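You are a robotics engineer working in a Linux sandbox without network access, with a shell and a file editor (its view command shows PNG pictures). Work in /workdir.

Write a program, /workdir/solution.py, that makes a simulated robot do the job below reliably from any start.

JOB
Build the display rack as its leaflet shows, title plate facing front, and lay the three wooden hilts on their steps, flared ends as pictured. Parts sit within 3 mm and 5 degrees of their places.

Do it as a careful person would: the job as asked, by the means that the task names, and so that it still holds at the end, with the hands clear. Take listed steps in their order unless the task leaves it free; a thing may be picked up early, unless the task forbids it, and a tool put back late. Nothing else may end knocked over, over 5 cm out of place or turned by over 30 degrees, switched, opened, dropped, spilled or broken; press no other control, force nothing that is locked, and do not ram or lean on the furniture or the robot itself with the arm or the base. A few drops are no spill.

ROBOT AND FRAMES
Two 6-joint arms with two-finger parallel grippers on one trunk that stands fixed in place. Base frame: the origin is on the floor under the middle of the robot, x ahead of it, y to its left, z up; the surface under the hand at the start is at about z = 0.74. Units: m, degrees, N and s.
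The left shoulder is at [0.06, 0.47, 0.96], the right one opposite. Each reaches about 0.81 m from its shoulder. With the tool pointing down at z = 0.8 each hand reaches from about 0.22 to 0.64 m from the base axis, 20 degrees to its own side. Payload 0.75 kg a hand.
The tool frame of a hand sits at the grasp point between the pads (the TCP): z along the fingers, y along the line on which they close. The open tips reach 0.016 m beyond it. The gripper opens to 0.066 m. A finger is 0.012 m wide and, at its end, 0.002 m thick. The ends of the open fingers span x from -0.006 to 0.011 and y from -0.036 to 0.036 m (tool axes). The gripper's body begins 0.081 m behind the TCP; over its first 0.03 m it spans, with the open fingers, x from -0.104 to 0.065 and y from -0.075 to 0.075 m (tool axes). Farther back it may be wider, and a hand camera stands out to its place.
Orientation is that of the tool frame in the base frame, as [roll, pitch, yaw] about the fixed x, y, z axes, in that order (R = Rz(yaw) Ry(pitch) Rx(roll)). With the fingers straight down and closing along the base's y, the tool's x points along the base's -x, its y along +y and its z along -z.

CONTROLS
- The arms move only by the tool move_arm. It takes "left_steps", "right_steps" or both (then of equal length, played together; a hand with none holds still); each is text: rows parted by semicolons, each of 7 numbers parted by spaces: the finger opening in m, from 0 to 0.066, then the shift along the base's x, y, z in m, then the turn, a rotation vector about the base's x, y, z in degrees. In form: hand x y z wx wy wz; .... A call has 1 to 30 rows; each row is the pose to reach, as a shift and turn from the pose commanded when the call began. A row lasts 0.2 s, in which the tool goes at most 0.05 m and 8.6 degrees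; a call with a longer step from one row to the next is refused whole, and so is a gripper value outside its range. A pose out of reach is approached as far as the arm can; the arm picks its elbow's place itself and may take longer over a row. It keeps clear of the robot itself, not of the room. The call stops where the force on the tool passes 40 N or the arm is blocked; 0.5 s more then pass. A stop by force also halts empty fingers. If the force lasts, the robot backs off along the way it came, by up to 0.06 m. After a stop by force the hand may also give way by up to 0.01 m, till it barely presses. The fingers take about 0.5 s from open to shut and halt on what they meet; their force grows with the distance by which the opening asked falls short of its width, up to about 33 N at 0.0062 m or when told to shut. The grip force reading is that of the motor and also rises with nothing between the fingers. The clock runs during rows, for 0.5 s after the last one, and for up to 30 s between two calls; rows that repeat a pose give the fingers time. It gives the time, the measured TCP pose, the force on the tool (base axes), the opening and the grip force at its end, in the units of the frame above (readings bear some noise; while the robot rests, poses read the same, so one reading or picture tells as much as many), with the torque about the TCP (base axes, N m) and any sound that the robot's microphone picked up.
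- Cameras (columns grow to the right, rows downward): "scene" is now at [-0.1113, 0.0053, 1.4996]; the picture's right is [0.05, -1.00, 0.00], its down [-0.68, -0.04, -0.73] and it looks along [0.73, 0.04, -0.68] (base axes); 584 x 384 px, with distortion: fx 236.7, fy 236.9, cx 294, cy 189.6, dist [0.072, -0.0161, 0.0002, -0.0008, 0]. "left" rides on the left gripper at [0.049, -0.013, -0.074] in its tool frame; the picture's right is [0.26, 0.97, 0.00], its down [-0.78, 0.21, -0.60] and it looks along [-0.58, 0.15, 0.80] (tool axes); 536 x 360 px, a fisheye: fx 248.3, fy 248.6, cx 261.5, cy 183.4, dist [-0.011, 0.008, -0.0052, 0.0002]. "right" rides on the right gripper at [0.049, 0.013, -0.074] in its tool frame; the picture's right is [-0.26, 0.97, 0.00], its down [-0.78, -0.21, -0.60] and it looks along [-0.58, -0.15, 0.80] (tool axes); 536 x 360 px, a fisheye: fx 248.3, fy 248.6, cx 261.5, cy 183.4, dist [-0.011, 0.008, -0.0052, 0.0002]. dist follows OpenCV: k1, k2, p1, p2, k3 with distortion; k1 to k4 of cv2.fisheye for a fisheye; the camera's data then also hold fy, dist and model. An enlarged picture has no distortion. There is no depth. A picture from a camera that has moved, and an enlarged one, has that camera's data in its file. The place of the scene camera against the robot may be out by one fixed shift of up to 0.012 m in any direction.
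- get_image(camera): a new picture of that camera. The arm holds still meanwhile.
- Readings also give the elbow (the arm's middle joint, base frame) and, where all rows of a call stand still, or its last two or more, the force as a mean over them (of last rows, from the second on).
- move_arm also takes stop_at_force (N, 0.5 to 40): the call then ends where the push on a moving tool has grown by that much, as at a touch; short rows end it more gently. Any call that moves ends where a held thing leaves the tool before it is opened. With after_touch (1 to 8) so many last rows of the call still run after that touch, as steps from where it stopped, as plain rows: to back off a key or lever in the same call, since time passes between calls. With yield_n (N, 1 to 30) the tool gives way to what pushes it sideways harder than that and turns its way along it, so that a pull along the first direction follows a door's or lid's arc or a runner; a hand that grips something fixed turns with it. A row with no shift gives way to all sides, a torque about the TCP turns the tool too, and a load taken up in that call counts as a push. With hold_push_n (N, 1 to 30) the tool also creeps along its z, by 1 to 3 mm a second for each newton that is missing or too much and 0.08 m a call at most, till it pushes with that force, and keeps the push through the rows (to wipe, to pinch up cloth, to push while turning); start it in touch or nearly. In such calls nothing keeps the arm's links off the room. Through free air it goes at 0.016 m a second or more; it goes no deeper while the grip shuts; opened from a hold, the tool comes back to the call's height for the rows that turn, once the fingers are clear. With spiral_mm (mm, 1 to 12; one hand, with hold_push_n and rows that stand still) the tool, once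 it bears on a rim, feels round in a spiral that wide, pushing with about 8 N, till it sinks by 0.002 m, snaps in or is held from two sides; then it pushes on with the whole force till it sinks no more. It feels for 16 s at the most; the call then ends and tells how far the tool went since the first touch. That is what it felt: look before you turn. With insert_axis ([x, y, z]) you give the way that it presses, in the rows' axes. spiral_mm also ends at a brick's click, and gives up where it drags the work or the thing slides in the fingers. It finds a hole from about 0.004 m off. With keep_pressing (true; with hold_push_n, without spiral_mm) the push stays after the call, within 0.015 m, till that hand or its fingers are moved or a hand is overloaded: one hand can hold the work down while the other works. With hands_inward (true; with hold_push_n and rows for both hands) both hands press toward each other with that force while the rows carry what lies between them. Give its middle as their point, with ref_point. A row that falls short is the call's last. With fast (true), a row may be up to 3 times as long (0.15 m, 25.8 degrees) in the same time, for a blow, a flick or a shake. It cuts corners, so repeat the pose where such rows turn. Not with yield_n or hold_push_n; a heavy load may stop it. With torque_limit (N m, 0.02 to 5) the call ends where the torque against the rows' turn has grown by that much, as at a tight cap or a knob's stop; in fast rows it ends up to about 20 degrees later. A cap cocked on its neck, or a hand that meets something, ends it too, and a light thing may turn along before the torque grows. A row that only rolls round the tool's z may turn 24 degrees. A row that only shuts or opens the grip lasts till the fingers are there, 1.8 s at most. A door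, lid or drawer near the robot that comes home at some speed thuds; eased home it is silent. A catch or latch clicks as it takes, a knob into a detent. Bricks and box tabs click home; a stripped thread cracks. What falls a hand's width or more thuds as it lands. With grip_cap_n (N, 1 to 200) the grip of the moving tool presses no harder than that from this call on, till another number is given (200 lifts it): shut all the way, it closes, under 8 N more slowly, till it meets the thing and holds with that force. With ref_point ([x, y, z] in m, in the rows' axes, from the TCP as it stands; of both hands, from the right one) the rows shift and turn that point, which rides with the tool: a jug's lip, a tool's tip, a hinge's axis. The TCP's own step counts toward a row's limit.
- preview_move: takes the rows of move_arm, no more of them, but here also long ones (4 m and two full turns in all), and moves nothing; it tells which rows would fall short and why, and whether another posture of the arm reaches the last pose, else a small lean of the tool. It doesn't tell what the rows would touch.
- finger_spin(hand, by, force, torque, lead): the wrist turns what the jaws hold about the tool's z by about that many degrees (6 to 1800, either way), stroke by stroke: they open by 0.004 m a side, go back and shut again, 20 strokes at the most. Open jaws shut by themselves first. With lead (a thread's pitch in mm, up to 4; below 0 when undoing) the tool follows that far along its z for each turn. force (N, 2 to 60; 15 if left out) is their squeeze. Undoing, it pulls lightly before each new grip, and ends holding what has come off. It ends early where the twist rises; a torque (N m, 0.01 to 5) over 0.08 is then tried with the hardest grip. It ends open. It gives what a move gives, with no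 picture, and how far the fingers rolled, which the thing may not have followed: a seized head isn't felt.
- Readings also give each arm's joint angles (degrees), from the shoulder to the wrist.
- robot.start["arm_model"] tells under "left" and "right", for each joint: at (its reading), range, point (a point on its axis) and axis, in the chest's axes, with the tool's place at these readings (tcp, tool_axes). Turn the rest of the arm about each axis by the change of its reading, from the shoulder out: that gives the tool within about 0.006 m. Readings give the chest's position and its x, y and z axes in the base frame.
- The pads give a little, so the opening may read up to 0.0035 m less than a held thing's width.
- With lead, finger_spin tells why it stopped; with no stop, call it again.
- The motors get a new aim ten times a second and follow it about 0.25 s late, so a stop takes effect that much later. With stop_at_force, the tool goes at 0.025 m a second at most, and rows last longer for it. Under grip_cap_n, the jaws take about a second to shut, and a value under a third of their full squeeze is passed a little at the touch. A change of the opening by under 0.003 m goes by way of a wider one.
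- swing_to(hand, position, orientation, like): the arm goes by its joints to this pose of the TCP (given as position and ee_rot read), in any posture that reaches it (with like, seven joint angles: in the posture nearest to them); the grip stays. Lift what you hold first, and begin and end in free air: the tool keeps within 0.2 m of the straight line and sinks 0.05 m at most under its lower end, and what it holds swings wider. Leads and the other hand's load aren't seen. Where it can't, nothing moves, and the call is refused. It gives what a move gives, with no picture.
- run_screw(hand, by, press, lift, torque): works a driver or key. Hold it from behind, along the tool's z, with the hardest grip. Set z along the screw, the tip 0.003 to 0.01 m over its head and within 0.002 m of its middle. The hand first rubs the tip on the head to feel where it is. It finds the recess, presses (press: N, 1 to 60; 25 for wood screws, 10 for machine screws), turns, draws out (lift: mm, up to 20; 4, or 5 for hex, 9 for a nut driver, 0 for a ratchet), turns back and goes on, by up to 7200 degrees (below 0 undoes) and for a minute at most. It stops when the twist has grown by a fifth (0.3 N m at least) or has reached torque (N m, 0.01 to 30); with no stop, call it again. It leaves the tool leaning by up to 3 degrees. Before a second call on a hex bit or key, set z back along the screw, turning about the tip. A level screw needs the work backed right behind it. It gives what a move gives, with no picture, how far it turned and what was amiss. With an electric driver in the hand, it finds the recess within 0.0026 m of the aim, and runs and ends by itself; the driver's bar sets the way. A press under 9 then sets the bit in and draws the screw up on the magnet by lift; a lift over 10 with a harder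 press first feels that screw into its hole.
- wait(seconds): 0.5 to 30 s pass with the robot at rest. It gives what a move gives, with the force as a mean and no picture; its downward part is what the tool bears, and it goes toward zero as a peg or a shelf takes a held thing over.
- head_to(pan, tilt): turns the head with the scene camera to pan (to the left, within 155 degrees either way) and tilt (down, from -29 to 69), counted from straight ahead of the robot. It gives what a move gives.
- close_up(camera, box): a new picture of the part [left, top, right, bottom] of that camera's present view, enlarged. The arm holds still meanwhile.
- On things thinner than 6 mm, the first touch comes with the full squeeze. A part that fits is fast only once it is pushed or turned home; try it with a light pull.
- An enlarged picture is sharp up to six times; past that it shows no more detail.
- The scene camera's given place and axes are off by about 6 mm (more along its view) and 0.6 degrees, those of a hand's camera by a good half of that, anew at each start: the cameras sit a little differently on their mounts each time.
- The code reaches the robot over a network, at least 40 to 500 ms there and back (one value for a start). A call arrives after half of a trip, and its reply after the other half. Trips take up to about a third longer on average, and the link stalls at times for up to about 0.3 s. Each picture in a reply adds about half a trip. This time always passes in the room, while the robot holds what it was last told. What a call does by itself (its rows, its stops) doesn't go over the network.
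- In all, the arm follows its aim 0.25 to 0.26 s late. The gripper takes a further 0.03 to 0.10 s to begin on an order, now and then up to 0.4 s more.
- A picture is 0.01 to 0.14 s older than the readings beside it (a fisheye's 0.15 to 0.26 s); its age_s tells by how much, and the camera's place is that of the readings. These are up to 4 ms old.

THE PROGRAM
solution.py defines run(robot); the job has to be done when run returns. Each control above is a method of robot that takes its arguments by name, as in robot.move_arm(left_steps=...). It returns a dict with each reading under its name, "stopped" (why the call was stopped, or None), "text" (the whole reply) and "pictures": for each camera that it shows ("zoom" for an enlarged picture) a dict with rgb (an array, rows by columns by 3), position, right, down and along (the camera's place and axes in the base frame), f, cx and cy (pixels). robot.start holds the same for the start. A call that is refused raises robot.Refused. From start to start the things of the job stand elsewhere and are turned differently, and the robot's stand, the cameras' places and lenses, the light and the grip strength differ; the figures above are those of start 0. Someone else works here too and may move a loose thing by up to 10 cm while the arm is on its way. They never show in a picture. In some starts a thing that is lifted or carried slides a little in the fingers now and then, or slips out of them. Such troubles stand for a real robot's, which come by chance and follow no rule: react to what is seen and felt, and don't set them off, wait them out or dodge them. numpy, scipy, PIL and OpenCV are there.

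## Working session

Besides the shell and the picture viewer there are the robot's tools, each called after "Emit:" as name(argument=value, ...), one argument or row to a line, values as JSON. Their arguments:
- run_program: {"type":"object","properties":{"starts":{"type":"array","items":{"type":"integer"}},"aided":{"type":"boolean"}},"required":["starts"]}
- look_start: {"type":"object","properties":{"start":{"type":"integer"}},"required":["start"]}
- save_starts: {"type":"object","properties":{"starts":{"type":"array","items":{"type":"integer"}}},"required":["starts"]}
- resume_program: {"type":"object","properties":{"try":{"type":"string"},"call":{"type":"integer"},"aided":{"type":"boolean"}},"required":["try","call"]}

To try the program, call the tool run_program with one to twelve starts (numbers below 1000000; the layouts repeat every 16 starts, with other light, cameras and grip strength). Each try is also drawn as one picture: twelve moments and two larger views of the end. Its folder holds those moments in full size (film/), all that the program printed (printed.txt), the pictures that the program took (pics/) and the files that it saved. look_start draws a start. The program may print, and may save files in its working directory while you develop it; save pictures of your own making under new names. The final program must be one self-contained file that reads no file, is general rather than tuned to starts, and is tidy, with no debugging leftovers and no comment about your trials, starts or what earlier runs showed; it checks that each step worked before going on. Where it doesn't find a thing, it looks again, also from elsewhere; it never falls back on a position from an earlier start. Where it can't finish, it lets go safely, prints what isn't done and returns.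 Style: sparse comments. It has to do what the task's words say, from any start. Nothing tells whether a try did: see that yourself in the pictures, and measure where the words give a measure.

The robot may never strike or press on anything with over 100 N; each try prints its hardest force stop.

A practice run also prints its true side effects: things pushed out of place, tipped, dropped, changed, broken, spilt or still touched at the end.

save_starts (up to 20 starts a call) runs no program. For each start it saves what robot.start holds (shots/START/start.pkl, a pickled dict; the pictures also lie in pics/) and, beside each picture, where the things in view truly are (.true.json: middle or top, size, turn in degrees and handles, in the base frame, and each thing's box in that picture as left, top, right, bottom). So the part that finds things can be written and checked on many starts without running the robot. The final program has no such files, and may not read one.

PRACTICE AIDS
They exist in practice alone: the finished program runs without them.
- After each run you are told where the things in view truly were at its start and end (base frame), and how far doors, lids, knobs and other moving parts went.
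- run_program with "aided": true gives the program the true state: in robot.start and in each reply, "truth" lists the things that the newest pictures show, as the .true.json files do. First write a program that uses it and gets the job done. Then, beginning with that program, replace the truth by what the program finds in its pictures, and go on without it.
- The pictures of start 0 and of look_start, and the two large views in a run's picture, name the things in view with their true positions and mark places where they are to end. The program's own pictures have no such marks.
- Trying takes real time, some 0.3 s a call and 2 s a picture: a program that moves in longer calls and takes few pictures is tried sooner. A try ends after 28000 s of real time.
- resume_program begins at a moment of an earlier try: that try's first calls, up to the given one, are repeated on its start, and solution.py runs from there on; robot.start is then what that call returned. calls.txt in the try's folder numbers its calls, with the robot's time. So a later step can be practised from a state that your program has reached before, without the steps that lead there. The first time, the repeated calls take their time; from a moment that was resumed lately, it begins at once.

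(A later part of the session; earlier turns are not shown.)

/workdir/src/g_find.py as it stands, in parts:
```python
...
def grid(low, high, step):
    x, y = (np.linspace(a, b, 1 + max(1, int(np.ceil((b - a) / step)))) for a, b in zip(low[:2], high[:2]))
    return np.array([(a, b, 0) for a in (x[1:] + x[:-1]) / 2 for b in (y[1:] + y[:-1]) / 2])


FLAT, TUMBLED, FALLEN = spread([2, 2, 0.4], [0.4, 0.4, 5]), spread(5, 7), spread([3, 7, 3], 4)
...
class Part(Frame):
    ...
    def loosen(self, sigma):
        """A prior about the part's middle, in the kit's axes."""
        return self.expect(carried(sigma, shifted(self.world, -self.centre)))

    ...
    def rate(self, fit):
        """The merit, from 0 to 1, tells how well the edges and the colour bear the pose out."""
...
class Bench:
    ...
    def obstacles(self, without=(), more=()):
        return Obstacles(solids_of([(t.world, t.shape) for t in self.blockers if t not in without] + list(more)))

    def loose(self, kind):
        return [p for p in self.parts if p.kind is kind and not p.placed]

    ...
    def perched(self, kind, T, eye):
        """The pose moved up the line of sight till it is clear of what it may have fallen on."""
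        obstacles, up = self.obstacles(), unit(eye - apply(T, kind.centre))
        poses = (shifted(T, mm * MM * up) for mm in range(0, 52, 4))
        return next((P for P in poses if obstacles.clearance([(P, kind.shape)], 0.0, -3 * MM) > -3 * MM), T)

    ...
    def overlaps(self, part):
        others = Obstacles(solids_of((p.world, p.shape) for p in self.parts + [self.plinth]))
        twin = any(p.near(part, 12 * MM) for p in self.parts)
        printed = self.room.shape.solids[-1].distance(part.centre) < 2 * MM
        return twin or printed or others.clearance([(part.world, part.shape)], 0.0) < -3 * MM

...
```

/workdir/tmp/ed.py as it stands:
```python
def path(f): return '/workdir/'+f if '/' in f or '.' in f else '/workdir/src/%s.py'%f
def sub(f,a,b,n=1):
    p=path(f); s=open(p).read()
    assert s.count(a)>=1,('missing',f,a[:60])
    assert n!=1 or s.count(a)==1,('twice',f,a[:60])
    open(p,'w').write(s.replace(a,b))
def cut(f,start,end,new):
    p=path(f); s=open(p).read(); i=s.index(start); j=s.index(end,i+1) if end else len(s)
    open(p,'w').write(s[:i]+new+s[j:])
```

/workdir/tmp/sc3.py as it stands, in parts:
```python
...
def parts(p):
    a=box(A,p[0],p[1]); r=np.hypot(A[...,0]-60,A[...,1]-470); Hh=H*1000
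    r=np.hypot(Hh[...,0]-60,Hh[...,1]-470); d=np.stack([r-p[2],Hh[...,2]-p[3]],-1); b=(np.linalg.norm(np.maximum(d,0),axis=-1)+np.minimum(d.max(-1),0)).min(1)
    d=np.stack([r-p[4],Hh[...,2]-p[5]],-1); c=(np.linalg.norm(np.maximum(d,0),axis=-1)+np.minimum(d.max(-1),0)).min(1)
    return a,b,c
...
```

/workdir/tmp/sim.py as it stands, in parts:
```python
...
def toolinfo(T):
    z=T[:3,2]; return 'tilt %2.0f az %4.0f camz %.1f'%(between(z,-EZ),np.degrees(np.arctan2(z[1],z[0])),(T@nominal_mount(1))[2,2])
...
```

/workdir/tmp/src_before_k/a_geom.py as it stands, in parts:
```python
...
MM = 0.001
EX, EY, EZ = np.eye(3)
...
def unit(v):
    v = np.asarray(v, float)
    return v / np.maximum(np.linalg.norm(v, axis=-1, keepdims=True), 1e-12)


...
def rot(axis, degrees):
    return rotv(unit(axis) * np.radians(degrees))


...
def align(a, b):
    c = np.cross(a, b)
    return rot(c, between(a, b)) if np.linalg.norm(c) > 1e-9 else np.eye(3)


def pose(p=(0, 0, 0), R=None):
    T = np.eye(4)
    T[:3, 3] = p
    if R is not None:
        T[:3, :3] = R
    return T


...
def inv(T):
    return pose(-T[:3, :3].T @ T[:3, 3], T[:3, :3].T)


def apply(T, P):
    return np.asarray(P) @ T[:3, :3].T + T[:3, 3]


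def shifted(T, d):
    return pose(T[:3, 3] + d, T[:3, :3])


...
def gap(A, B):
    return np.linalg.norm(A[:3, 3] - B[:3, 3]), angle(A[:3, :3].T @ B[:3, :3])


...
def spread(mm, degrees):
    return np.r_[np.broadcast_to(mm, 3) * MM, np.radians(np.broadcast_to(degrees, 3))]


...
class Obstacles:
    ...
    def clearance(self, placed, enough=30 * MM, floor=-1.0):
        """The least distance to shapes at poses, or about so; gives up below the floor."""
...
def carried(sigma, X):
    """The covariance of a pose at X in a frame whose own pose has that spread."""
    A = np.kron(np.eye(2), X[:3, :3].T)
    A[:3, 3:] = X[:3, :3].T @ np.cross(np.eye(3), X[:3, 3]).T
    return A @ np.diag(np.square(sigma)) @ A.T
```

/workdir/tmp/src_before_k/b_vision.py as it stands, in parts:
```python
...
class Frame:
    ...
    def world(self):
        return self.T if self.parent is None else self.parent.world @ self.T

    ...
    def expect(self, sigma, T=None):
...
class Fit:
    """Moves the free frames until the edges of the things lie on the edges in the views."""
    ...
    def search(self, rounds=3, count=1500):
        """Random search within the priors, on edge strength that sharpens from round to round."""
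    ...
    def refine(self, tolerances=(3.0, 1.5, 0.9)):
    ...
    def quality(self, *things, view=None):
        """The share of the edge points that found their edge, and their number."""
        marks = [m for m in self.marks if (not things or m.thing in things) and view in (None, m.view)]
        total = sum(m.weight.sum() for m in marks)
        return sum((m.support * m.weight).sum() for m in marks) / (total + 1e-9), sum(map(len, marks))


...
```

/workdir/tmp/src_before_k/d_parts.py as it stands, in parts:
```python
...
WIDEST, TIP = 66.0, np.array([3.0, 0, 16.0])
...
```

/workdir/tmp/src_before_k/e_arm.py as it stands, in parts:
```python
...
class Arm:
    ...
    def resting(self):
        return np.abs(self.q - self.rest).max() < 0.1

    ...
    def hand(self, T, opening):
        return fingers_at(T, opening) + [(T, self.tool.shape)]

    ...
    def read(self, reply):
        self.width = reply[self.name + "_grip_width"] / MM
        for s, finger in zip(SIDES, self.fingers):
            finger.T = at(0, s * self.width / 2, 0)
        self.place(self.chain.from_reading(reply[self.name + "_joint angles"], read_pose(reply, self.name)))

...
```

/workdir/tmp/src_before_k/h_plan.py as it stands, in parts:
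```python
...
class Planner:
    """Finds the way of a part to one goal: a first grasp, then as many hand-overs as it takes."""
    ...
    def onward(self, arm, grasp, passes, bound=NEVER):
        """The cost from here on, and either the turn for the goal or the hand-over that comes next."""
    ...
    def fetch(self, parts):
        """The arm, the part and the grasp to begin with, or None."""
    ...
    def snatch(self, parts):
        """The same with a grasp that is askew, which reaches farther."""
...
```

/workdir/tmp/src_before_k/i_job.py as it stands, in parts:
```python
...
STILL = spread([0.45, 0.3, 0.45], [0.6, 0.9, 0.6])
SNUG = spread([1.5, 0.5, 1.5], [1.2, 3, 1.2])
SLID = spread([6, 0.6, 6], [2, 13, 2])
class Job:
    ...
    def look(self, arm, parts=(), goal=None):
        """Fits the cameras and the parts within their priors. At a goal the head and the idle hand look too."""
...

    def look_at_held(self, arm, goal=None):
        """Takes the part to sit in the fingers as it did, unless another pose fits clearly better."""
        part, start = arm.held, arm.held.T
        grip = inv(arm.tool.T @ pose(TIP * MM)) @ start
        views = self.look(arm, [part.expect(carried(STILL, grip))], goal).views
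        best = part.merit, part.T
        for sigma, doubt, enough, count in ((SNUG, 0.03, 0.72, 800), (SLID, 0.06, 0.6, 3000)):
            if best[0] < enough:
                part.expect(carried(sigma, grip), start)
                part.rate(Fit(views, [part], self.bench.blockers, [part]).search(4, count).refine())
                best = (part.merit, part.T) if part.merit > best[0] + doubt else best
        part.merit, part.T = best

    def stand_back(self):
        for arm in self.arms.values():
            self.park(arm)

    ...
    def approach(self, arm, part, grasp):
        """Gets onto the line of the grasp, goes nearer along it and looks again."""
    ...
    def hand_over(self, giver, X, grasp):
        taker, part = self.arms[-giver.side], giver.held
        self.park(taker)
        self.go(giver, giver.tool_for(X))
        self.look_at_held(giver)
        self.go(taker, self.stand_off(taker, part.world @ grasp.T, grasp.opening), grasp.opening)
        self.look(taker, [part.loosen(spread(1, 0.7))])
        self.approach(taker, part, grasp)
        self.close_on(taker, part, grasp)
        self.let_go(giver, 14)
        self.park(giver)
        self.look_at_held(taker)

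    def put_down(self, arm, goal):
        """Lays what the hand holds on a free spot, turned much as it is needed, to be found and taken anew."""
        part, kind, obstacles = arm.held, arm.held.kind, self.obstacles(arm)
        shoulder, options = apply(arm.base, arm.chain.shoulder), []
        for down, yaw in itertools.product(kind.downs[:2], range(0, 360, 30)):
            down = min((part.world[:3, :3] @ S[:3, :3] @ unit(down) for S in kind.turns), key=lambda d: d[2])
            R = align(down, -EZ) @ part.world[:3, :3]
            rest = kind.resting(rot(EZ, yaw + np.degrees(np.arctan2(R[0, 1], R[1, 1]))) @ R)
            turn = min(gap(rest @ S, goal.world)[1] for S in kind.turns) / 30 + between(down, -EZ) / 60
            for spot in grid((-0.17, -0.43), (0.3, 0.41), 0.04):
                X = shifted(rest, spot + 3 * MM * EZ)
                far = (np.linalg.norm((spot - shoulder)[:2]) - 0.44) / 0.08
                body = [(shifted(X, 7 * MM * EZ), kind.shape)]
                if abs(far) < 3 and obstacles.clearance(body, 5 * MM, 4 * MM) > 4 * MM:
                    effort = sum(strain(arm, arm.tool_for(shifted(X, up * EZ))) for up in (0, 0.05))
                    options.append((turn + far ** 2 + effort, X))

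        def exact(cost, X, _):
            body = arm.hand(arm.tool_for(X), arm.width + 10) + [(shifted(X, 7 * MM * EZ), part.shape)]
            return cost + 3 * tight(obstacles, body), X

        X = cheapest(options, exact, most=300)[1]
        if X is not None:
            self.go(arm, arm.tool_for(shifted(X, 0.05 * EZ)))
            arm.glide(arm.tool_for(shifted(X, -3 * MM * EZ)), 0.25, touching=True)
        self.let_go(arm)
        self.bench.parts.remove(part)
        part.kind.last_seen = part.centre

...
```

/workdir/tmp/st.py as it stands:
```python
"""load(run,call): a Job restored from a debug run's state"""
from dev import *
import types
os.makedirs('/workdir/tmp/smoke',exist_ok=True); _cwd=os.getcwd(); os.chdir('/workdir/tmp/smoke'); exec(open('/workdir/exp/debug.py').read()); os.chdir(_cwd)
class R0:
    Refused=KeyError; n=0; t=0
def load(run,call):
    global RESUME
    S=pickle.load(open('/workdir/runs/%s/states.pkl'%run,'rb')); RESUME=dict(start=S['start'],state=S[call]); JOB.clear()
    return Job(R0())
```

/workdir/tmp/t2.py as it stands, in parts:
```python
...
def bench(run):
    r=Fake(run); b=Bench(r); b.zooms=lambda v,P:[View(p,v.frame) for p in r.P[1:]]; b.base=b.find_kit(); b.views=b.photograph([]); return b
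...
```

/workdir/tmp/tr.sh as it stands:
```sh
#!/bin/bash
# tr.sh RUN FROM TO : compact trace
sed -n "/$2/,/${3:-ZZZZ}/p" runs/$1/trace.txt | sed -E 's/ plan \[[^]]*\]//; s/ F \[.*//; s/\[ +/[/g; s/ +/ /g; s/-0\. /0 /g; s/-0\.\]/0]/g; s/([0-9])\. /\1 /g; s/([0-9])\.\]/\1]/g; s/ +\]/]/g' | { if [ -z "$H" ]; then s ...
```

```bash
cd /workdir && cat > tmp/e.py <<'EOF'
from ed import *
sub('g_find','''        return twin or printed or others.clearance([(part.world, part.shape)], 0.0) < -3 * MM''','''        return twin or printed or (part.merit < 0.76 and others.clearance([(part.world, part.shape)], 0.0) < -3 * MM)''')
EOF
./py tmp/e.py; cat > tmp/r3.py <<'EOF'
exec(open('/workdir/tmp/st.py').read())
import time
j=load('029_start61',63); b=j.bench; g=[g for g in j.goals if g.part is None][0]; p=b.loose(g.kind)[0]
def show(tag,g,p):
    P=Planner(b,j.arms,g); t=time.time(); r=P.fetch([p]); t1=time.time()-t; s='fetch' 
    if r is None: r=P.snatch([p]); s='snatch'
    if r is None: print(tag,'NONE'); return
    arm,_,gr=r; T=p.world@gr.T
    o=[P.onward(arm,gr,k) for k in (0,1,2)]
    print(tag,s,arm.name,toolinfo(T),'w',gr.width,'at',(apply(gr.T,[0.003,0,0.013])*1000).round(),'room %.1f'%(b.obstacles([p]).clearance(arm.hand(T,gr.opening-4))*1000),'onward',[round(x[0],1) for x in o],'t %.1f %.1f'%(t1,time.time()-t-t1),flush=True)
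kind=g.kind
R=align(unit([-0.18,-0.97,0.16]),EZ)
# tall end away from the robot, top towards +y
best=min((rot(EZ,a)@R for a in range(0,360,2)),key=lambda R:-R[0,0])
print(best.round(2))
p.T=pose(np.array([0.062,0.338,0.034])-best@kind.centre,best); show('orig',g,p)
rng=np.random.default_rng(1); b.parts.remove(p)
k=0
while k<12:
    d=unit(kind.downs[1+k%2]); x=rng.uniform(-0.1,0.2); y=rng.uniform(0.0,0.36); yaw=rng.normal(0,30)
    T=shifted(kind.resting(rot(EZ,yaw)@align(d,-EZ)),[x,y,0]); T=b.perched(kind,T,np.array([x,y,1.0])); p=Part(kind,T,FLAT)
    if b.obstacles().clearance([(T,kind.shape)],0.0)<-3*MM: continue
    b.parts.append(p); k+=1
    show('%s yaw %.0f down %s'%((p.centre*1000).round(),yaw,d),g,p); b.parts.remove(p)
EOF
time ./py tmp/r3.py
```

```text
[[ 0.98 -0.18  0.04]
 [-0.01  0.17  0.99]
 [-0.18 -0.97  0.16]]
orig fetch left tilt 14 az  137 camz -0.9 w 30 at [-52.   1.  15.] room 8.1 onward [inf, inf, np.float64(8.3)] t 10.2 1.0
[ 54. 342.  38.] yaw 10 down [0. 1. 0.] fetch left tilt 15 az  100 camz -0.6 w 50 at [50.  1. 72.] room 6.8 onward [inf, np.float64(11.0), np.float64(7.8)] t 9.0 1.1
[-92. 271.  38.] yaw 16 down [-0. -1. -0.] fetch left tilt 30 az  106 camz -0.4 w 50 at [50. -1. 72.] room 16.3 onward [np.float64(4.9), np.float64(4.9), np.float64(4.9)] t 0.2 0.1
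[ -1. 284.  38.] yaw -14 down [0. 1. 0.] fetch left tilt 15 az   76 camz -0.6 w 50 at [50.  1. 72.] room 5.7 onward [inf, np.float64(11.0), np.float64(7.8)] t 11.0 1.1
[36. 48. 26.] yaw -9 down [-0. -1. -0.] fetch left tilt  0 az -170 camz -0.8 w 30 at [-52.  -1.  15.] room 2.5 onward [inf, inf, np.float64(8.4)] t 11.5 1.2
[-39.  94.  26.] yaw 0 down [0. 1. 0.] fetch left tilt  0 az   45 camz -0.8 w 30 at [-52.   1.  15.] room 2.5 onward [inf, inf, np.float64(8.3)] t 12.8 2.2
[-16. 175.  26.] yaw 30 down [-0. -1. -0.] fetch left tilt 15 az  -60 camz -0.6 w 50 at [50. -1. 72.] room 3.3 onward [inf, np.float64(11.2), np.float64(7.8)] t 14.0 1.1
[188. 261.  10.] yaw -5 down [0. 1. 0.] fetch left tilt 15 az   -5 camz -0.6 w 30 at [-52.   1.  15.] room 4.4 onward [inf, inf, np.float64(8.1)] t 12.8 1.3
[-17.  58.  26.] yaw 7 down [-0. -1. -0.] fetch right tilt 30 az    7 camz -1.0 w 30 at [-52.  -1.  15.] room 0.7 onward [inf, np.float64(4.7), np.float64(5.0)] t 0.8 0.3
[-65. 224.  26.] yaw -11 down [0. 1. 0.] fetch left tilt  0 az   34 camz -0.8 w 30 at [-52.   1.  15.] room 9.5 onward [inf, inf, np.float64(8.3)] t 12.1 1.9
[ 84. 330.  38.] yaw 20 down [-0. -1. -0.] fetch left tilt 15 az  -70 camz -0.6 w 50 at [50. -1. 72.] room 17.1 onward [inf, np.float64(11.2), np.float64(7.8)] t 15.0 1.1
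[ 59. 165.  26.] yaw 5 down [0. 1. 0.] fetch left tilt 15 az  -85 camz -0.9 w 50 at [50.  1. 72.] room 5.1 onward [inf, np.float64(10.8), np.float64(7.6)] t 22.5 0.8
[ 92. 307.  30.] yaw -20 down [-0. -1. -0.] fetch left tilt 30 az   70 camz -0.4 w 50 at [50. -1. 72.] room 5.8 onward [np.float64(4.9), np.float64(4.9), np.float64(4.9)] t 0.3 0.0
real	2m26.507s
user	2m26.141s
sys	0m0.084s
```

```bash
cd /workdir && cat > tmp/e.py <<'EOF'
from ed import *
cut('i_job','    def look_at_held(self, arm, goal=None):','    def stand_back(self):','''    def look_at_held(self, arm, goal=None):
        start = arm.held.T
        self.refit(arm, self.look(arm, [arm.expect_held(STILL, start)], goal), start)

    def refit(self, arm, fit, start):
        """Takes the part to sit in the fingers as it did, unless another pose fits clearly better."""
        part = arm.held
        best = part.merit, part.T
        for sigma, doubt, enough, count, least in ((SNUG, 0.03, 0.72, 800, 0), (SLID, 0.06, 0.6, 3000, 35)):
            if best[0] < enough and fit.quality(part)[1] >= least:
                arm.expect_held(sigma, start)
                part.rate(Fit(fit.views, [part], self.bench.blockers, [part]).search(4, count).refine())
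                best = (part.merit, part.T) if part.merit > best[0] + doubt else best
        part.merit, part.T = best

''')
sub('i_job','''        self.look(taker, [part.loosen(spread(1, 0.7))])
        self.approach(taker, part, grasp)
''','''        start = part.T
        fit = self.look(taker, [part.loosen(spread(1, 0.7))])
        if part.merit < 0.4:
            self.refit(giver, fit, start)
        if gap(start, part.T)[1] > 8:
            return
        self.approach(taker, part, grasp)
''')
sub('i_job','''            for spot in grid((-0.17, -0.43), (0.3, 0.41), 0.04):
                X = shifted(rest, spot + 3 * MM * EZ)
''','''            for spot in grid((-0.14, -0.39), (0.29, 0.37), 0.04):
                X = shifted(rest, spot + 3 * MM * EZ)
''')
EOF
./py tmp/e.py; sed -n 1,140p src/e_arm.py; grep -n "def expect" -A12 src/*.py | head -40; grep -n "def quality" -A12 src/b_vision.py
```

```text
# ---------------------------------------------------------------- one arm, calibrated by what its camera sees

FRICTION = np.radians([0.29, 0.28, 0.44, 0.12, 0.08, 0.22])
LOAD_FRICTION = np.radians([0, 0.073, 0, 0, 0, 0])
SAG = np.radians([0, 0.17, 0.2, 1.5, 0.8, 0])
WANDER, EMPTY = spread(0.6, 0.12), 0.9
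DOWN = np.diag([-1.0, 1, -1])
FOREARM_SHAPE = Shape().block((-45, 45), (-35, 35), (-20, 310))
UPPER_ARM_SHAPE = Shape().block((-35, 85), (-40, 40), (0, 330))
HAND_POINTS = np.vstack([PALM_SHAPES[1].points, PALM_SHAPES[-1].points, FINGER_SHAPES[1].points + 0.02 * EY,
                         FINGER_SHAPES[-1].points - 0.02 * EY, [(0.04 * i, 0.04 * j, -HAND) for i, j in CORNERS]])


class Trouble(Exception):
    pass


class Arm:
    """Poses are in the kit's frame. The error state holds base, joint, local and mount offsets."""

    def __init__(self, robot, side, arms):
        self.robot, self.side, self.name, self.arms = robot, side, "left" if side > 0 else "right", arms
        arms[side] = self
        start = robot.start
        self.chain = Chain(start["arm_model"][self.name], start["chest position"])
        self.base, self.mount = np.eye(4), nominal_mount(side)
        self.told = [offset(self.mount, inv(read_pose(start, self.name)) @ camera_pose(start["pictures"][self.name]))]
        self.mount_quality = 0.4
        self.error = np.zeros(24)
        self.doubt = np.diag(np.r_[spread(9, 0.7), np.radians(np.full(6, 1.6)), WANDER, spread(0.5, 0.3)] ** 2)
        self.camera = Frame()
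        self.tool = Frame(inv(self.mount), self.camera, PALM_SHAPES[side])
        self.fingers = [Frame(None, self.tool, FINGER_SHAPES[s], grow=0.8 * MM) for s in SIDES]
        self.held, self.q, self.opening, self.astray = None, None, WIDEST, True
        self.bias, self.way = np.zeros(6), np.zeros(6)
        self.rest = self.solve(pose([0.2, 0.62 * side, 1.08], DOWN))
        self.read(start)
        self.whole = View(start["pictures"][self.name], self.camera)
        self.calibrate(self.whole)
        self.anchor()

    # -- model

    def calibrate(self, view):
        """Finds the camera's place on the hand from the empty fingers."""
        fingers = [Frame(f.T, self.tool, f.shape) for f in self.fingers]
        self.tool.T = inv(nominal_mount(self.side))
        self.tool.expect(carried(spread(3, 0.4), self.tool.T))
        quality = Fit([view], fingers, fingers, [self.tool]).search().refine().quality()[0]
        if quality > self.mount_quality:
            self.mount, self.mount_quality = inv(self.tool.T), quality
        self.tool.T = inv(nudge(self.mount, self.error[18:]))
        self.place(self.q)

    def camera_at(self, q, error=None):
        e = self.error if error is None else error
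        pivot = pose(self.chain.shoulder)
        base = self.base @ nudge(pivot, e[:6]) @ inv(pivot)
        return nudge(nudge(base @ self.chain.fk(q + e[6:12]), e[12:18]) @ self.mount, e[18:])

    def tool_at(self, q):
        return self.camera_at(q) @ self.tool.T

    def tool_for(self, X):
        """The tool's pose that puts the held part at X."""
        return X @ inv(self.held.T) @ self.tool.T

    def solve(self, T, margin=0.05):
        """Joint readings that put the tool there, with the wrist well off its singular posture."""
        e, pivot = self.error, pose(self.chain.shoulder)
        base = self.base @ nudge(pivot, e[:6]) @ inv(pivot)
        for q in self.chain.solutions(inv(base) @ T @ inv(nudge(np.eye(4), e[12:18])), margin):
            if q[4] > 0.1 + 2 * margin and q[2] > 0.3 + 2 * margin:
                return q - e[6:12] if self.room(q - e[6:12]) > 0.4 * margin else None
        return None

    def room(self, q):
        """How much nearer to its own trunk the robot would let the hand come."""
        x, y, z = apply(self.chain.fk(q), HAND_POINTS).T / MM
        r = np.hypot(x - 60, np.abs(y) - 470)
        beside, above = np.array([x - 171, x - 140, r - 101, r - 29]), z - np.array([[816], [875], [872], [991]])
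        return (np.maximum(beside, above).min() - 26) * MM

    def overlook(self, point):
        """Turns the rest pose so that the camera sees this point between the fingers."""
        place = apply(self.base, [0.21, 0.6 * self.side, 1.17])
        along = unit(point - place)
        right = unit(np.cross(EZ, along))
        q = self.solve(pose(place, rot(right, 12) @ np.c_[right, np.cross(along, right), along]) @ self.tool.T)
        self.rest = self.rest if q is None else q

    @property
    def resting(self):
        return np.abs(self.q - self.rest).max() < 0.1

    def sensitivity(self):
        T = self.camera_at(self.q)
        return np.array([offset(T, self.camera_at(self.q, self.error + d)) for d in np.eye(24) * 1e-5]).T / 1e-5

    def place(self, q):
        if self.q is not None:
            keep = np.ones(24)
            keep[12:18] = np.exp(-np.linalg.norm(q - self.q) / 0.5)
            self.error, self.doubt = self.error * keep, self.doubt * np.outer(keep, keep)
            self.doubt[12:18, 12:18] += np.diag((1 - keep[12:18] ** 2) * WANDER ** 2)
        self.q, self.camera.T = q, self.camera_at(q)

    def predict(self):
        self.J = self.sensitivity()
        self.expected = self.J @ self.doubt @ self.J.T + np.diag(spread(0.15, 0.04) ** 2)
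        return self.camera.expect(self.expected, self.camera_at(self.q))

    def learn(self):
        gain = self.doubt @ self.J.T @ np.linalg.inv(self.expected)
        self.error = self.error + gain @ offset(self.camera.mean, self.camera.T)
        self.doubt = self.doubt - gain @ (self.expected - self.camera.cov) @ gain.T
        self.tool.T = inv(nudge(self.mount, self.error[18:]))

    def hand(self, T, opening):
        return fingers_at(T, opening) + [(T, self.tool.shape)]

    def limbs(self, q):
        upper = self.base[:3, :3] @ rz(self.chain.way * q[0]) @ ry(q[1])
        shoulder = apply(self.base, self.chain.shoulder)
        return [(pose(shoulder + upper @ UPPER_ARM, upper @ ry(q[2])), FOREARM_SHAPE),
                (pose(shoulder, upper), UPPER_ARM_SHAPE)]

    def body(self, q, opening=None):
        T = self.tool_at(q)
        load = [(T @ inv(self.tool.world) @ self.held.world, self.held.shape)] if self.held else []
        return self.hand(T, self.width if opening is None else opening) + load + self.limbs(q)

    # -- controls

    def read(self, reply):
        self.width = reply[self.name + "_grip_width"] / MM
        for s, finger in zip(SIDES, self.fingers):
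            finger.T = at(0, s * self.width / 2, 0)
src/b_vision.py:24:    def expect(self, sigma, T=None):
src/b_vision.py-25-        if T is not None:
src/b_vision.py-26-            self.T = T
src/b_vision.py-27-        self.mean = self.T
src/b_vision.py-28-        self.cov = np.diag(np.square(sigma)) if np.ndim(sigma) == 1 else sigma
src/b_vision.py-29-        self.root = np.linalg.cholesky(np.linalg.inv(self.cov)).T
src/b_vision.py-30-        return self
src/b_vision.py-31-
src/b_vision.py-32-
src/b_vision.py-33-class View:
src/b_vision.py-34-    def __init__(self, picture, frame):
src/b_vision.py-35-        self.frame = frame
src/b_vision.py-36-        self.f = np.array([picture["f"], picture.get("fy", picture["f"])], float)
--
src/h_plan.py:30:    def expect_hosts(self):
src/h_plan.py-31-        return [host.expect(host.play) for host in self.hosts]
src/h_plan.py-32-
src/h_plan.py-33-    def bars(self, T):
src/h_plan.py-34-        """Whether a tool that ends up there would have had to pass through something."""
src/h_plan.py-35-        return False
src/h_plan.py-36-
src/h_plan.py-37-    def book(self, part):
src/h_plan.py-38-        self.part, part.placed, part.play = part, True, self.play
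src/h_plan.py-39-        part.attach(self.host.part)
src/h_plan.py-40-
src/h_plan.py-41-    def reopen(self):
src/h_plan.py-42-        part, self.part = self.part, None
--
src/h_plan.py:76:    def expect_hosts(self):
src/h_plan.py-77-        rail, tie = self.host.part, self.host
src/h_plan.py-78-        short = tie.short(rail)
src/h_plan.py-79-        rail.T = shifted(rail.T, tie.way * (short - np.clip(short, -MM, MM)))
src/h_plan.py-80-        return super().expect_hosts()
src/h_plan.py-81-
src/h_plan.py-82-
src/h_plan.py-83-class Cradle(Goal):
src/h_plan.py-84-    """A hilt's place in two saddles, which leave it free only along its length."""
src/h_plan.py-85-
src/h_plan.py-86-    def met(self, part, slack):
src/h_plan.py-87-        return super().met(part, slack) and abs(self.error(part.world)[1][1]) < 1.6 + slack
273:    def quality(self, *things, view=None):
274-        """The share of the edge points that found their edge, and their number."""
275-        marks = [m for m in self.marks if (not things or m.thing in things) and view in (None, m.view)]
276-        total = sum(m.weight.sum() for m in marks)
277-        return sum((m.support * m.weight).sum() for m in marks) / (total + 1e-9), sum(map(len, marks))
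278-
279-
280-def camera_pose(picture):
281-    R = np.array([picture[k] for k in ("right", "down", "along")], float).T
282-    u, _, v = np.linalg.svd(R)
283-    return pose(picture["position"], u @ v)
```

```bash
cd /workdir && cat > tmp/e.py <<'EOF'
from ed import *
sub('e_arm','''    def solve(self, T, margin=0.05):''','''    def expect_held(self, sigma, T):
        """A prior for the held part about the point between the fingertips."""
        return self.held.expect(carried(sigma, inv(self.tool.T @ pose(TIP * MM)) @ T), T)

    def solve(self, T, margin=0.05):''')
EOF
./py tmp/e.py; mkdir -p tmp/smoke; for a in "029_start59 248 256" "029_start51 296 305" "029_start56 274 282" "029_start62 353 360"; do ./py tmp/rp.py $a 2>&1 | cut -c1-200 | grep -v '^$'; done
```

```text
diverged at 255 move_arm None get_image
===== right peg 248
-- state 248 right peg t=0
 hand_over 248 [-158.  -89.  109.] tilt 75 az -106 camz -0.6
  look 251 l q0.58/367 cam [0.7 0.4 0.5] | peg m0.38 0.38/26 [ 0.4 -0.2  0.  -0.  -0.6  0.1]
  look 253 r q0.63/389 cam [-0.8  1.  -3.4] | peg m0.57 0.57/63 [-0.8 -1.7 -0.9  0.3 -0.3 -0. ]
===== right peg 296
-- state 296 right peg t=0
 hand_over 296 [-213.  -30.  114.] tilt 70 az -100 camz -0.5
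  look 299 l q0.64/181 cam [2.  1.1 0.4] | peg m0.59 0.59/27 [-0.  -0.2  0.  -0.6  0.4  0. ]
    shifted in hand m0.63 [ 0.2 -0.2 -1.2 -1.7  1.   0. ]
  look 301 r q0.59/394 cam [ 0.2  0.1 -1.1] | peg m0.40 0.40/62 [-1.  -0.8 -0.5  1.1 -0.1 -0. ]
  look 304 r q0.56/355 cam [ 0.2 -0.9  0.9] | peg m0.38 0.44/74 [-0.2 -0.2 -0.4  0.3 -0.4 -0. ]
 close_on 304 right peg tilt 69 az  103 camz 0.2 at [-1. -1. 36.] w 11.3 centre [-192.5  -14.4  132.3]
   closed 306 width 25.1 off [ 15.47 -11.51  22.29 -15.83   4.97  11.91]
===== right peg 274
-- state 274 right peg t=0
 hand_over 274 [-107.  -87.  112.] tilt 69 az  -98 camz -0.6
  look 276 l q0.62/450 cam [ 1.5 -0.9  0.5] | peg m0.40 0.45/22 [-0.5  0.7  0.6  0.3 -0.6  0.2]
    shifted in hand m0.43 [-0.3  0.8  1.8  0.1 -0.1  0.3]
  look 278 r q0.64/485 cam [ 0.5  0.2 -0.8] | peg m0.59 0.59/64 [ 1.  -0.2  4.8 -0.7  0.4 -0. ]
  look 281 r q0.60/537 cam [ 0.2  0.4 -0.4] | peg m0.64 0.64/67 [-0.7  0.2  0.4 -0.2  0.2  0. ]
 close_on 281 right peg tilt 67 az  101 camz 0.2 at [ 1. -0. 36.] w 11.3 centre [-85.4 -72.8 138.6]
   closed 283 width 24.9 off [  5.63  -7.15   7.58 -13.47   4.28   9.46]
diverged at 359 move_arm None get_image
===== right peg 353
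-- state 353 right peg t=0
 hand_over 353 [-123.   24.  120.] tilt 73 az -103 camz -0.4
  look 355 l q0.67/435 cam [1.  0.8 0.4] | peg m0.39 0.41/24 [-0.1  0.3  0.1  0.7  0.   0. ]
  look 357 r q0.64/409 cam [ 0.8 -0.8 -0.2] | peg m0.34 0.50/64 [ 0.6  1.4 -0.3 -0.7  0.2 -0. ]
```

```bash
cd /workdir; for f in runs/0[12]*/trace.txt; do grep -B4 "TROUBLE.*slipped" $f | grep -v '^--$' | cut -c1-130 | sed "s|^|$(dirname $f | cut -d/ -f2) |"; done | grep -v ' look ' | tail -60; sed -n 140,360p src/e_arm.py
```

```text
025_start37  TROUBLE 422 the left arm finds no clear way [19.1, 14.2]
025_start37 -- state 422 right saddle of step 1 t=885
025_start37  TROUBLE 422 the left arm finds no clear way [19.1, 14.2]
025_start37  put_down 422
025_start37  TROUBLE 423 the saddle slipped out [0.0, 28.8]
027_start43  close_on 722 left title plate tilt 16 az  -86 camz -0.9 at [ 0.  0. 20.] w 2.9 centre [-152.7   -0.2   14.8]
027_start43    closed 726 width 2.3 off [ 0.06  0.09 -0.6   0.07 -0.09 -0.  ]
027_start43  TROUBLE 728 the title plate slipped out [28.9, 0.0]
029_start61  close_on 68 left upright tilt 15 az   -0 camz -0.6 at [ 8.  0. 37.] w 19 centre [ 58.  285.3  53.3]
029_start61    closed 72 width 18.2 off [ 0.7  -0.1  -0.1  -0.14 -0.04  0.15]
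029_start61  TROUBLE 74 the upright slipped out [65.7, 0.0]

    def read(self, reply):
        self.width = reply[self.name + "_grip_width"] / MM
        for s, finger in zip(SIDES, self.fingers):
            finger.T = at(0, s * self.width / 2, 0)
        self.place(self.chain.from_reading(reply[self.name + "_joint angles"], read_pose(reply, self.name)))

    def picture(self, focus=None):
        """A new view, enlarged round the focus if there is one. Its data tell where the joints have come to rest."""
        if focus is None:
            picture = self.robot.get_image(camera=self.name)["pictures"][self.name]
        else:
            picture = self.robot.close_up(camera=self.name, box=self.whole.box(focus))["pictures"]["zoom"]
        read, nominal = self.chain.fk(self.q), nominal_mount(self.side)
        self.told.append(offset(nominal, inv(read) @ camera_pose(picture)))
        T = camera_pose(picture) @ inv(nudge(nominal, np.median(self.told, axis=0)))
        self.place(self.q + np.linalg.lstsq(self.chain.jacobian(self.q), offset(read, T), rcond=1e-3)[0])
        return View(picture, self.camera)

    def call(self, control, **arguments):
        try:
            reply = control(**arguments)
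        except self.robot.Refused as refusal:
            self.astray = True
            raise Trouble("the %s arm refuses: %s" % (self.name, refusal))
        for arm in self.arms.values():
            arm.read(reply)
        return reply

    def anchor(self):
        """Makes the commanded pose a known one, where the arm is."""
        self.way = np.zeros(6)
        for lift in (0, 0.005, 0.015, 0.03):
            q = self.q + self.lead(self.q, self.way) - [0, lift, 0, 0, 0, 0]
            self.aim = np.clip(q, self.chain.low + 0.002, self.chain.high - 0.002)
            T = self.chain.fk(self.aim)
            turn = Rotation.from_matrix(T[:3, :3]).as_euler("xyz", degrees=True)
            with contextlib.suppress(Trouble):
                self.call(self.robot.swing_to, hand=self.name, position=T[:3, 3].tolist(), orientation=turn.tolist(),
                          like=np.degrees(np.insert(self.aim, 2, 0)).tolist())
                self.astray = False
                return
        self.aim = self.q

    def send(self, aims, opening=None, **options):
        """Plays commanded joint angles as rows."""
        self.opening = self.opening if opening is None else opening
        for k in range(0, len(aims), 30):
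            start, rows, batch = self.chain.fk(self.aim), [], aims[k:k + 30]
            for T in map(self.chain.fk, batch):
                row = np.r_[self.opening * MM, T[:3, 3] - start[:3, 3], np.degrees(logr(T[:3, :3] @ start[:3, :3].T))]
                rows.append(" ".join("%.6f" % v for v in row))
            reply = self.call(self.robot.move_arm, **{self.name + "_steps": ";".join(rows)}, **options)
            self.aim = batch[-1]
            if reply["stopped"] or "out of reach" in reply["text"]:
                self.anchor()
                raise Trouble("the %s arm was stopped: %s" % (self.name, reply["stopped"] or "out of reach"))
            if self.held and self.width < EMPTY:
                raise Trouble("the %s slipped out" % self.held.name)

    def play(self, q):
        """The middle and the half width of the band in which a command leaves the joints standing."""
        T, axes, points = self.chain.links(q)
        weights = [(2, 7.8, blend(pose(points[1]), pose(points[2]), 0.75)[:3, 3]),
                   (3, 7.2, 0.38 * points[2] + 0.62 * points[3]), (6, 7.4, points[3] + 0.095 * T[:3, 2])]
        load = sum(w * (np.arange(6) < n) * np.cross(axes, p - points)[:, 2] for n, w, p in weights)
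        return self.bias + SAG * load, FRICTION + LOAD_FRICTION * np.abs(load)

    def lead(self, q, way):
        """How far the command must lie from joints that last went that way."""
        middle, band = self.play(q)
        return middle + way * band

    def take_stock(self, since, learn=0.0):
        """Notes where in their play the joints stand."""
        middle, band = self.play(self.q)
        pull = self.aim - self.q - middle
        driven = np.trunc(self.way) * (self.q - since) > np.radians(0.1)
        self.bias = np.clip(self.bias + learn * driven * (pull - self.way * band), -0.012, 0.012)
        self.way = np.where(driven, self.way, np.clip(pull / band, -1, 1))

    def follow(self, path, speed=1.0, rest=0, touching=False, **options):
        """Goes through joint readings, leading each joint by its friction and sag."""
        if self.astray:
            self.anchor()
        path = np.vstack([self.q, path])
        fine = np.vstack([np.linspace(a, b, 2 + int(np.abs(b - a).max() / 0.03))[1:] for a, b in zip(path, path[1:])])
        fine = np.vstack([self.q, fine])
        poses = [self.chain.fk(q) for q in fine]
        cost = [max(d / 0.036, a / 6.5) + 1e-6 for d, a in map(gap, poses, poses[1:])]
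        cost = np.r_[0, np.cumsum(cost)] / speed
        s = np.linspace(0, 1, 2 + int(1.25 * cost[-1]))[1:]
        s = cost[-1] * (s - 0.4 * np.sin(2 * np.pi * s) / (2 * np.pi))
        farthest, since, aims = self.q, self.q, []
        for q in np.array([np.interp(s, cost, column) for column in fine.T]).T:
            farthest = np.where(np.trunc(self.way) * (q - farthest) > 0, q, farthest)
            turns = np.abs(q - farthest) > np.radians(0.04)
            self.way = np.where(turns, np.sign(q - farthest), self.way)
            since, farthest = np.where(turns, farthest, since), np.where(turns, q, farthest)
            aims.append(q + self.lead(q, self.way))
        self.send(self.shorten(aims) + aims[-1:] * rest, **options)
        self.take_stock(since, 0 if touching else 0.3)

    def shorten(self, aims):
        rows = [self.aim]
        for aim in aims:
            d, a = gap(self.chain.fk(rows[-1]), self.chain.fk(aim))
            rows.extend(np.linspace(rows[-1], aim, 2 + int(max(d / 0.046, a / 8)))[1:])
        return rows[1:]

    def line(self, T, start=None):
        """Joint readings along a straight way of the tool, or None."""
        A = self.tool_at(self.q) if start is None else start
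        d, a = gap(A, T)
        shares = np.linspace(0, 1, 2 + int(max(d / 0.012, a / 5)))[1:]
        path = [self.solve(blend(A, T, s), margin=0.0) for s in shares]
        if any(q is None for q in path) or np.abs(np.diff(path, axis=0)).max(initial=0) > 0.7:
            return None
        return path

    def glide(self, T, speed=0.4, **options):
        path = self.line(T)
        if path is None or np.abs(path[0] - self.q).max() > 0.7:
            raise Trouble("the %s arm can't get there in a straight line" % self.name)
        self.follow(path, speed, **options)

    def motion(self, q, point):
        """How a point that rides with the tool shifts and turns by the joints."""
        T, axes, points = self.chain.links(q + self.error[6:12])
        R = self.base[:3, :3]
        local = apply(inv(self.tool_at(q)), point)
        return np.vstack([R @ np.cross(axes, apply(T, local) - points).T, R @ axes.T])

    def inch(self, point, targets, way):
        """Takes a point that rides with the tool through places nearby and returns where it is due.

        The command only shifts, since any turn of it makes the tool waver, and the joints' play is allowed for.
        """
        rng, aims, T = np.random.default_rng(0), [], self.chain.fk(self.aim)
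        motion, band = self.motion(self.q, point)[:3], self.play(self.q)[1]
        rates = np.linalg.inv(self.chain.jacobian(self.aim))[:, :3] @ T[:3, :3].T
        for target in targets:
            plain = best = (target - point) @ self.base[:3, :3]
            for width in (1.5, 0.6, 0.2, 0.05):
                shifts = np.vstack([best, rng.normal(best, width * MM, (300, 3))])
                pull = self.way * band + shifts @ rates.T
                due = point + (pull - np.clip(pull, -band, band)) @ motion.T
                miss = (due - target) @ (np.eye(3) - 0.7 * np.outer(way, way))
                k = np.argmin((miss ** 2).sum(1) + 0.01 * ((shifts - plain) ** 2).sum(1))
                best = shifts[k]
            T, point, self.way = shifted(T, best), due[k], np.clip(pull[k] / band, -1, 1)
            aims.append(min(self.chain.solutions(T, -0.05), key=lambda q: np.abs(q - self.aim).sum()))
        since = self.q
        self.send(aims)
        self.take_stock(since)
        return point

    def stir(self, point, due, way, moves):
        """Goes through small moves round the place where a blocked point is due, and back to the last command.

        The joints give alike, so the command leads each by its share of the load. Else the point would drift aside.
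        """
        load, depth = way @ self.motion(self.q, point)[:3], way @ (due - point)
        T, push = shifted(self.tool_at(self.q), due - point - depth * way), depth * load / (load @ load)
        sense, last, aims = self.way, self.q, []
        for q in (self.solve(move @ T, margin=0.0) for move in moves):
            if q is not None:
                sense = np.where(np.abs(q - last) > np.radians(0.02), np.sign(q - last), sense)
                aims, last = aims + [q + push + self.lead(q, sense)] * 2, q
        self.send(aims + [self.aim])

    def grip(self, opening):
        self.send([self.aim] * 2, opening)

    def relax(self):
        """Takes the push off what the tool bears on."""
        self.way = np.zeros(6)
        self.send(self.shorten([self.q + self.lead(self.q, self.way)]))

    def route(self, goal, obstacles, opening=None, margin=22 * MM):
        """Waypoints to the goal that keep clear: straight out of tight places, and over the top if need be."""
        def clearance(q):
            return obstacles.clearance(self.body(q, opening), min(self.room(q) + 4 * MM, 80 * MM), -6 * MM)

        def free(a, b):
            sweep, s = max(np.abs(b - a) @ [0.7, 0.7, 0.5, 0.25, 0.25, 0.12], 1e-6), 0.0
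            while s < 1:
                room = clearance(a + s * (b - a))
                if room < need:
                    return False
                s += (room - need + 15 * MM) / sweep
            return True

        def exits(q):
            T, near = self.tool_at(q), clearance(q)
            inward = unit((apply(self.base, self.chain.shoulder) - T[:3, 3]) * [1, 1, 0])
            found = [([q], near)]
            for length, way in itertools.product((0.04, 0.09, 0.16, 0.24), (EZ, -T[:3, 2], unit(EZ + inward))):
                path = self.line(shifted(T, length * way), T)
                if path is not None and np.abs(path[-1] - q).max() < 1.2:
                    rooms = [clearance(p) for p in path[::2] + path[-1:]]
                    if min(rooms) > min(near, margin) - 2.5 * MM:
                        found.append(([q] + path, rooms[-1]))
            return found

        starts, ends = exits(self.q), exits(goal)
        rng = np.random.default_rng(0)
        for need in (margin, margin / 2, margin / 5):
            pairs = list(itertools.product(*([path for path, room in ways if room > need] for ways in (starts, ends))))
            for a, b in sorted(pairs, key=lambda p: len(p[0]) + len(p[1]))[:40]:
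                if free(a[-1], b[-1]):
                    return a[1:] + b[::-1]
            for _ in range(60 if pairs else 0):
                a, b = pairs[rng.integers(len(pairs))]
                via = (a[-1] + b[-1]) / 2 + rng.normal([0, -0.5, 0, 0, 0, 0], 0.35)
                via = np.clip(via, np.maximum(self.chain.low + 0.1, [-9, -9, 0.5, -9, 0.3, -9]), self.chain.high - 0.1)
                if clearance(via) > need and free(a[-1], via) and free(via, b[-1]):
                    return a[1:] + [via] + b[::-1]
        raise Trouble("the %s arm finds no clear way" % self.name)
```

```bash
cd /workdir && W=150 tmp/tr.sh 027_start43 'close_on 722' '===== cream' | grep -v '^ look.*cam \[[^]]*\]$' | head -50; cat runs/027_start43/printed.txt; cat mk.py; cat tmp/sim.py | head -80
```

```text
 close_on 722 left title plate tilt 16 az -86 camz -0.9 at [0 0 20] w 2.9 centre [-152.7 -0.2 14.8]
 closed 726 width 2.3 off [0.06 0.09 -0.6 0.07 -0.09 0]
 TROUBLE 728 the title plate slipped out [28.9, 0.0]
 search 729 title plate
 hunt 0.1s [('title plate', 0.87, [-153, 1, 15], 0)]
-- state 737 title plate t=1346
 look 740 l q0.66/309 cam [-1 2.2 0.7] | title plate m0.83 0.83/66 [0.5 -0.7 0.1 -1.4 -1.9 0.4]
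 look 742 l q0.68/284 cam [0.8 1 -0.3] | title plate m0.80 0.80/81 [0.1 0.4 0 -0.1 0.1 0.2]
 close_on 742 left title plate tilt 17 az -83 camz -0.9 at [0 0 20] w 2.9 centre [-152.6 0.7 15.5]
 closed 746 width 1.9 off [-0.02 -1.18 0.49 -0.25 0.14 0.24]
 look 749 l q0.64/376 cam [-0.3 0.3 1.8] | title plate m0.67 0.76/64 [0.3 -1.5 0.3 1.2 -1.2 0]
 shifted in hand m0.70 [0.3 -1.7 0.1 4.5 -1.6 -0.4]
-- state 749 title plate t=1369
 set_in 749 title plate left tilt 20 az -94 camz -0.9 [41 41 81 25 47 122]
 look 753 l q0.69/350 0.81/714 0.72/1543 cam [-0.3 0.7 1.6] | title plate m0.81 0.83/68 0.86/56 0.73/52 [0.1 0.1 1.4 -2.3 0.1 0.5]
 shifted in hand m0.81 [0.1 0.1 1.4 -2.3 0.1 0.5]
 look 758 l q0.69/230 0.82/699 0.71/1332 cam [-0.1 0.8 1] | title plate m0.77 0.73/65 0.90/51 0.69/52 [-0.3 -0.1 -0.2 0 0.8 0]
 inch 759 h 4.5->3.2 aim [0 -0.8 0] err [1.3 -1.5 0] rot [0.3 1.3 0.2]
 inch 760 h 2.0->0.8 aim [0 -0.2 0] err [0.2 -0.9 0] rot [0.4 1.4 0.4]
 PUSH 761 h -4.5->-3.7 aim [0 0 0] err [0 -1.1 0] rot [0.4 1.3 0.6]
 look 766 l q0.74/176 0.79/641 0.71/1292 cam [0.3 0.8 0.6] | title plate m0.71 0.89/46 0.79/25 0.65/30 [0 0.2 -0.1 0.2 -0.1 0.1]
 home 766 True [-0.04 -0.09 0.27 0.57 1.04 0.35] w 1.9
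 look 772 l q0.72/351 0.79/701 0.71/1561 cam [-0.2 1.4 0.5] | title plate m0.83 0.90/66 0.83/60 0.72/52 [-0.3 0 -0.2 -0.3 -1.7 -0.1]
 result [0.03 -0.17 0.06 0.28 -0.68 0.31] merit 0.83
===== cream hilt 772
right peg: the peg wasn't caught
right peg: the peg wasn't caught
title plate: the title plate slipped out
cream hilt: the right arm was stopped: stopped in row 5 (right hand): the held thing left the tool; the commanded pose is now the measured one
The rack is built.
R upR: s 1/1 | L upR: 1/1 | rail: 1/1 s 1/1 N | R peg: H T H T PUT H s 1/1 | L peg: SEARCH 1/1 | R3: 1/1 | R2: s 1/1 | R1: 1/1 | L3: s 1/2 | L2: 1/1 | L1: H H H H s 1/2 | title plate: T SEARCH 1/1 | cream hilt: T SEARCH 0/0 | red hilt: 0/0 | brown hilt: 0/0
calls 898 sim 1636 real 3534 cpu 644
"""./py mk.py [stop=NAME] [resume=RUN:CALL] [extra files]: debug build"""
import sys,glob,pickle,base64,zlib
s=''.join(open(f).read() for f in sorted(glob.glob('/workdir/src/*.py')))+open('/workdir/exp/debug.py').read()
for a in sys.argv[1:]:
    if a.startswith('stop='): s+='\nSTOP_AFTER=%r\n'%a[5:]
    elif a.startswith('skip='): s+='\nSKIP=%r\n'%a[5:].split(',')
    elif a.startswith('maxt='): s+='\nMAXT=%s\n'%a[5:]
    elif a.startswith('resume='):
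        R=[]
        for x in a[7:].split(','):
            run,call=x.split(':'); S=pickle.load(open('/workdir/runs/%s/states.pkl'%run,'rb')); t=[float(l.split()[1]) for l in open('/workdir/runs/%s/calls.txt'%run) if l.split()[0]==call][0]
            R.append(dict(start=S['start'],state=S[int(call)],call=int(call),time=t))
        s+='\nimport base64,zlib\nRESUME=pickle.loads(zlib.decompress(base64.b64decode(%r)))\n'%base64.b64encode(zlib.compress(pickle.dumps(R)))
    else: s+=open(a).read()
compile(s,'solution.py','exec'); open('/workdir/solution.py','w').write(s)
"""kinematic dry run of the job on the true layouts, no vision"""
from dev import *
import time
def truth(n):
    d=json.load(open('/workdir/shots/%d/pics/000_scene.true.json'%(n%16))); return d['things'] if isinstance(d,dict) else d
def toolinfo(T):
    z=T[:3,2]; return 'tilt %2.0f az %4.0f camz %.1f'%(between(z,-EZ),np.degrees(np.arctan2(z[1],z[0])),(T@nominal_mount(1))[2,2])
class Fake:
    def __init__(s,n):
        s.start=pickle.load(open('/workdir/shots/%d/start.pkl'%n,'rb')); s.t=0; s.calls=0; s.looks=0; s.worst=[]
        s.ch={k:Chain(s.start['arm_model'][k],s.start['chest position']) for k in ('left','right')}
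        s.q={k:np.radians(np.array(s.start[k+'_joint angles'])[JOINTS]) for k in s.ch}; s.w={k:0.066 for k in s.ch}; s.catch={k:0 for k in s.ch}
    def reply(s):
        r={'stopped':None,'time':s.t,'text':''}; s.calls+=1
        for k in s.ch:
            T=s.ch[k].fk(s.q[k]); r[k+'_position']=T[:3,3]; r[k+'_ee_rot']=Rotation.from_matrix(T[:3,:3]).as_euler('xyz',degrees=True)
            r[k+'_joint angles']=np.degrees(np.insert(s.q[k],2,0)); r[k+'_grip_width']=max(s.w[k],s.catch[k]); r[k+'_contact_force']=np.zeros(3)
        return r
    def swing_to(s,**k): s.q[k['hand']]=np.radians(np.array(k['like'])[JOINTS]); return s.reply()
    def move_arm(s,**k):
        for side in s.ch:
            if side+'_steps' in k:
                A=s.ch[side].fk(s.q[side]); rows=[np.array(r.split(),float) for r in k[side+'_steps'].split(';')]; s.t+=0.2*len(rows)+0.8
                for r in rows:
                    T=pose(A[:3,3]+r[1:4],rotv(np.radians(r[4:]))@A[:3,:3]); q=min(s.ch[side].solutions(T,-0.01),key=lambda q:np.abs(q-s.q[side]).sum(),default=None); s.w[side]=r[0]
                    if q is None or np.abs(q-s.q[side]).max()>0.8: print('   !! row unreachable/jump',side,None if q is None else np.degrees(q-s.q[side]))
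                    if q is not None: s.q[side]=q
        return s.reply()
Arm.calibrate=lambda s,v:None
Arm.play=lambda s,q:(np.zeros(6),np.full(6,1e-9))
class F: views=[None]
def look(self,arm,parts=(),goal=None):
    r=getattr(self.robot,'r',self.robot); r.t+=0.5; r.looks+=1
    for p in parts:
        p.merit=0.8
        if getattr(p,'placed',0): continue
        g=getattr(self,'seating',None)
        if g is not None and g.firm and p.parent is not None and g.error(p.world)[0]<0: p.T=inv(p.parent.world)@shifted(p.world,g.way*g.error(p.world)[0]*MM)
    return F
if os.environ.get('SMOKE'):
    real=Job.look; fake=look; SEEN={}
    def get_image(s,camera):
        p=dict(s.start['pictures'][camera]); T=s.ch[camera].fk(s.q[camera])@nominal_mount(1 if camera=='left' else -1)
        p.update(position=T[:3,3],right=T[:3,0],down=T[:3,1],along=T[:3,2]); return {'pictures':{camera:p},'text':''}
    def close_up(s,camera,box):
        p=s.start['pictures']['scene'] if camera=='scene' else get_image(s,camera)['pictures'][camera]; k=584/(box[2]-box[0])
        return {'pictures':{'zoom':dict(**{a:p[a] for a in('position','right','down','along')},rgb=p['rgb'],f=p['f']*k,cx=(p['cx']-box[0])*k,cy=(p['cy']-box[1])*k)},'text':''}
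    Fake.get_image=get_image; Fake.close_up=close_up
    def look(self,arm,parts=(),goal=None):
        b=self.bench
        key=(goal and goal.name,len(parts))
        if key not in SEEN:
            fr=b.things+[b.head,arm.camera,arm.tool]; keep=[f.T for f in fr]; e=arm.error,arm.doubt,arm.q
            SEEN[key]=real(self,arm,parts,goal)
            for f,T in zip(fr,keep): f.T=T
            arm.error,arm.doubt,arm.q=e
        fake(self,arm,parts,goal); return SEEN[key]
Job.look=look
def search(s,k):
    if not PUT: return
    k=getattr(k,'kind',k); p=PUT.pop(); LINE.append('PUT %s'%(p.centre*1000).round()); s.bench.parts.append(Part(k,shifted(p.world,-EZ*(p.shape.points@p.world[2,:3]+p.world[2,3]).min()),FLAT))
PUT=[]; _put=Job.put_down
def put(s,arm,g): p=arm.held; _put(s,arm,g); search(s,p.kind) if not PUT.append(p) else 0
Job.put_down=put
Job.search=search
_close=Job.close_on
def close_on(self,arm,part,grasp):
    getattr(self.robot,'r',self.robot).catch[arm.name]=(grasp.square.width-1)*MM; _close(self,arm,part,grasp)
    LINE.append('%s[%s bend %.0f w%.0f p%s]'%(arm.name[0].upper(),toolinfo(arm.tool.world),np.degrees(arm.q[2]-.196),grasp.width,(apply(grasp.T,[0.003,0,0.013])*1000).round().astype(int)))
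Job.close_on=close_on
_set=Job.set_in
def set_in(self,arm,goal):
    g=Grasp(inv(arm.held.world)@arm.tool.world,arm.width+1); T=goal.world@g.T; q=arm.solve(T,0)
    LINE.append('-> %s bend %.2f wrist %.2f room %.1f'%(toolinfo(T),q[2]-.2,q[4],self.obstacles(arm).clearance(arm.hand(T,g.opening-4))*1000))
    self.seating=goal; _set(self,arm,goal); self.seating=None
Job.set_in=set_in
if os.environ.get('SMOKE'):
    os.makedirs('tmp/smoke',exist_ok=True); os.chdir('tmp/smoke'); exec(open('/workdir/exp/debug.py').read())
def build(n):
    r=Fake(n); r.Refused=KeyError; r=Wrap(r) if os.environ.get('SMOKE') else r; j=Job(r); tr=truth(n); U=min([t['centre'] for t in tr if t['name']=='stepped upright'],key=lambda c:c[1]); O=np.array([U[0]-0.0575,U[1]-0.215,0.752])
```

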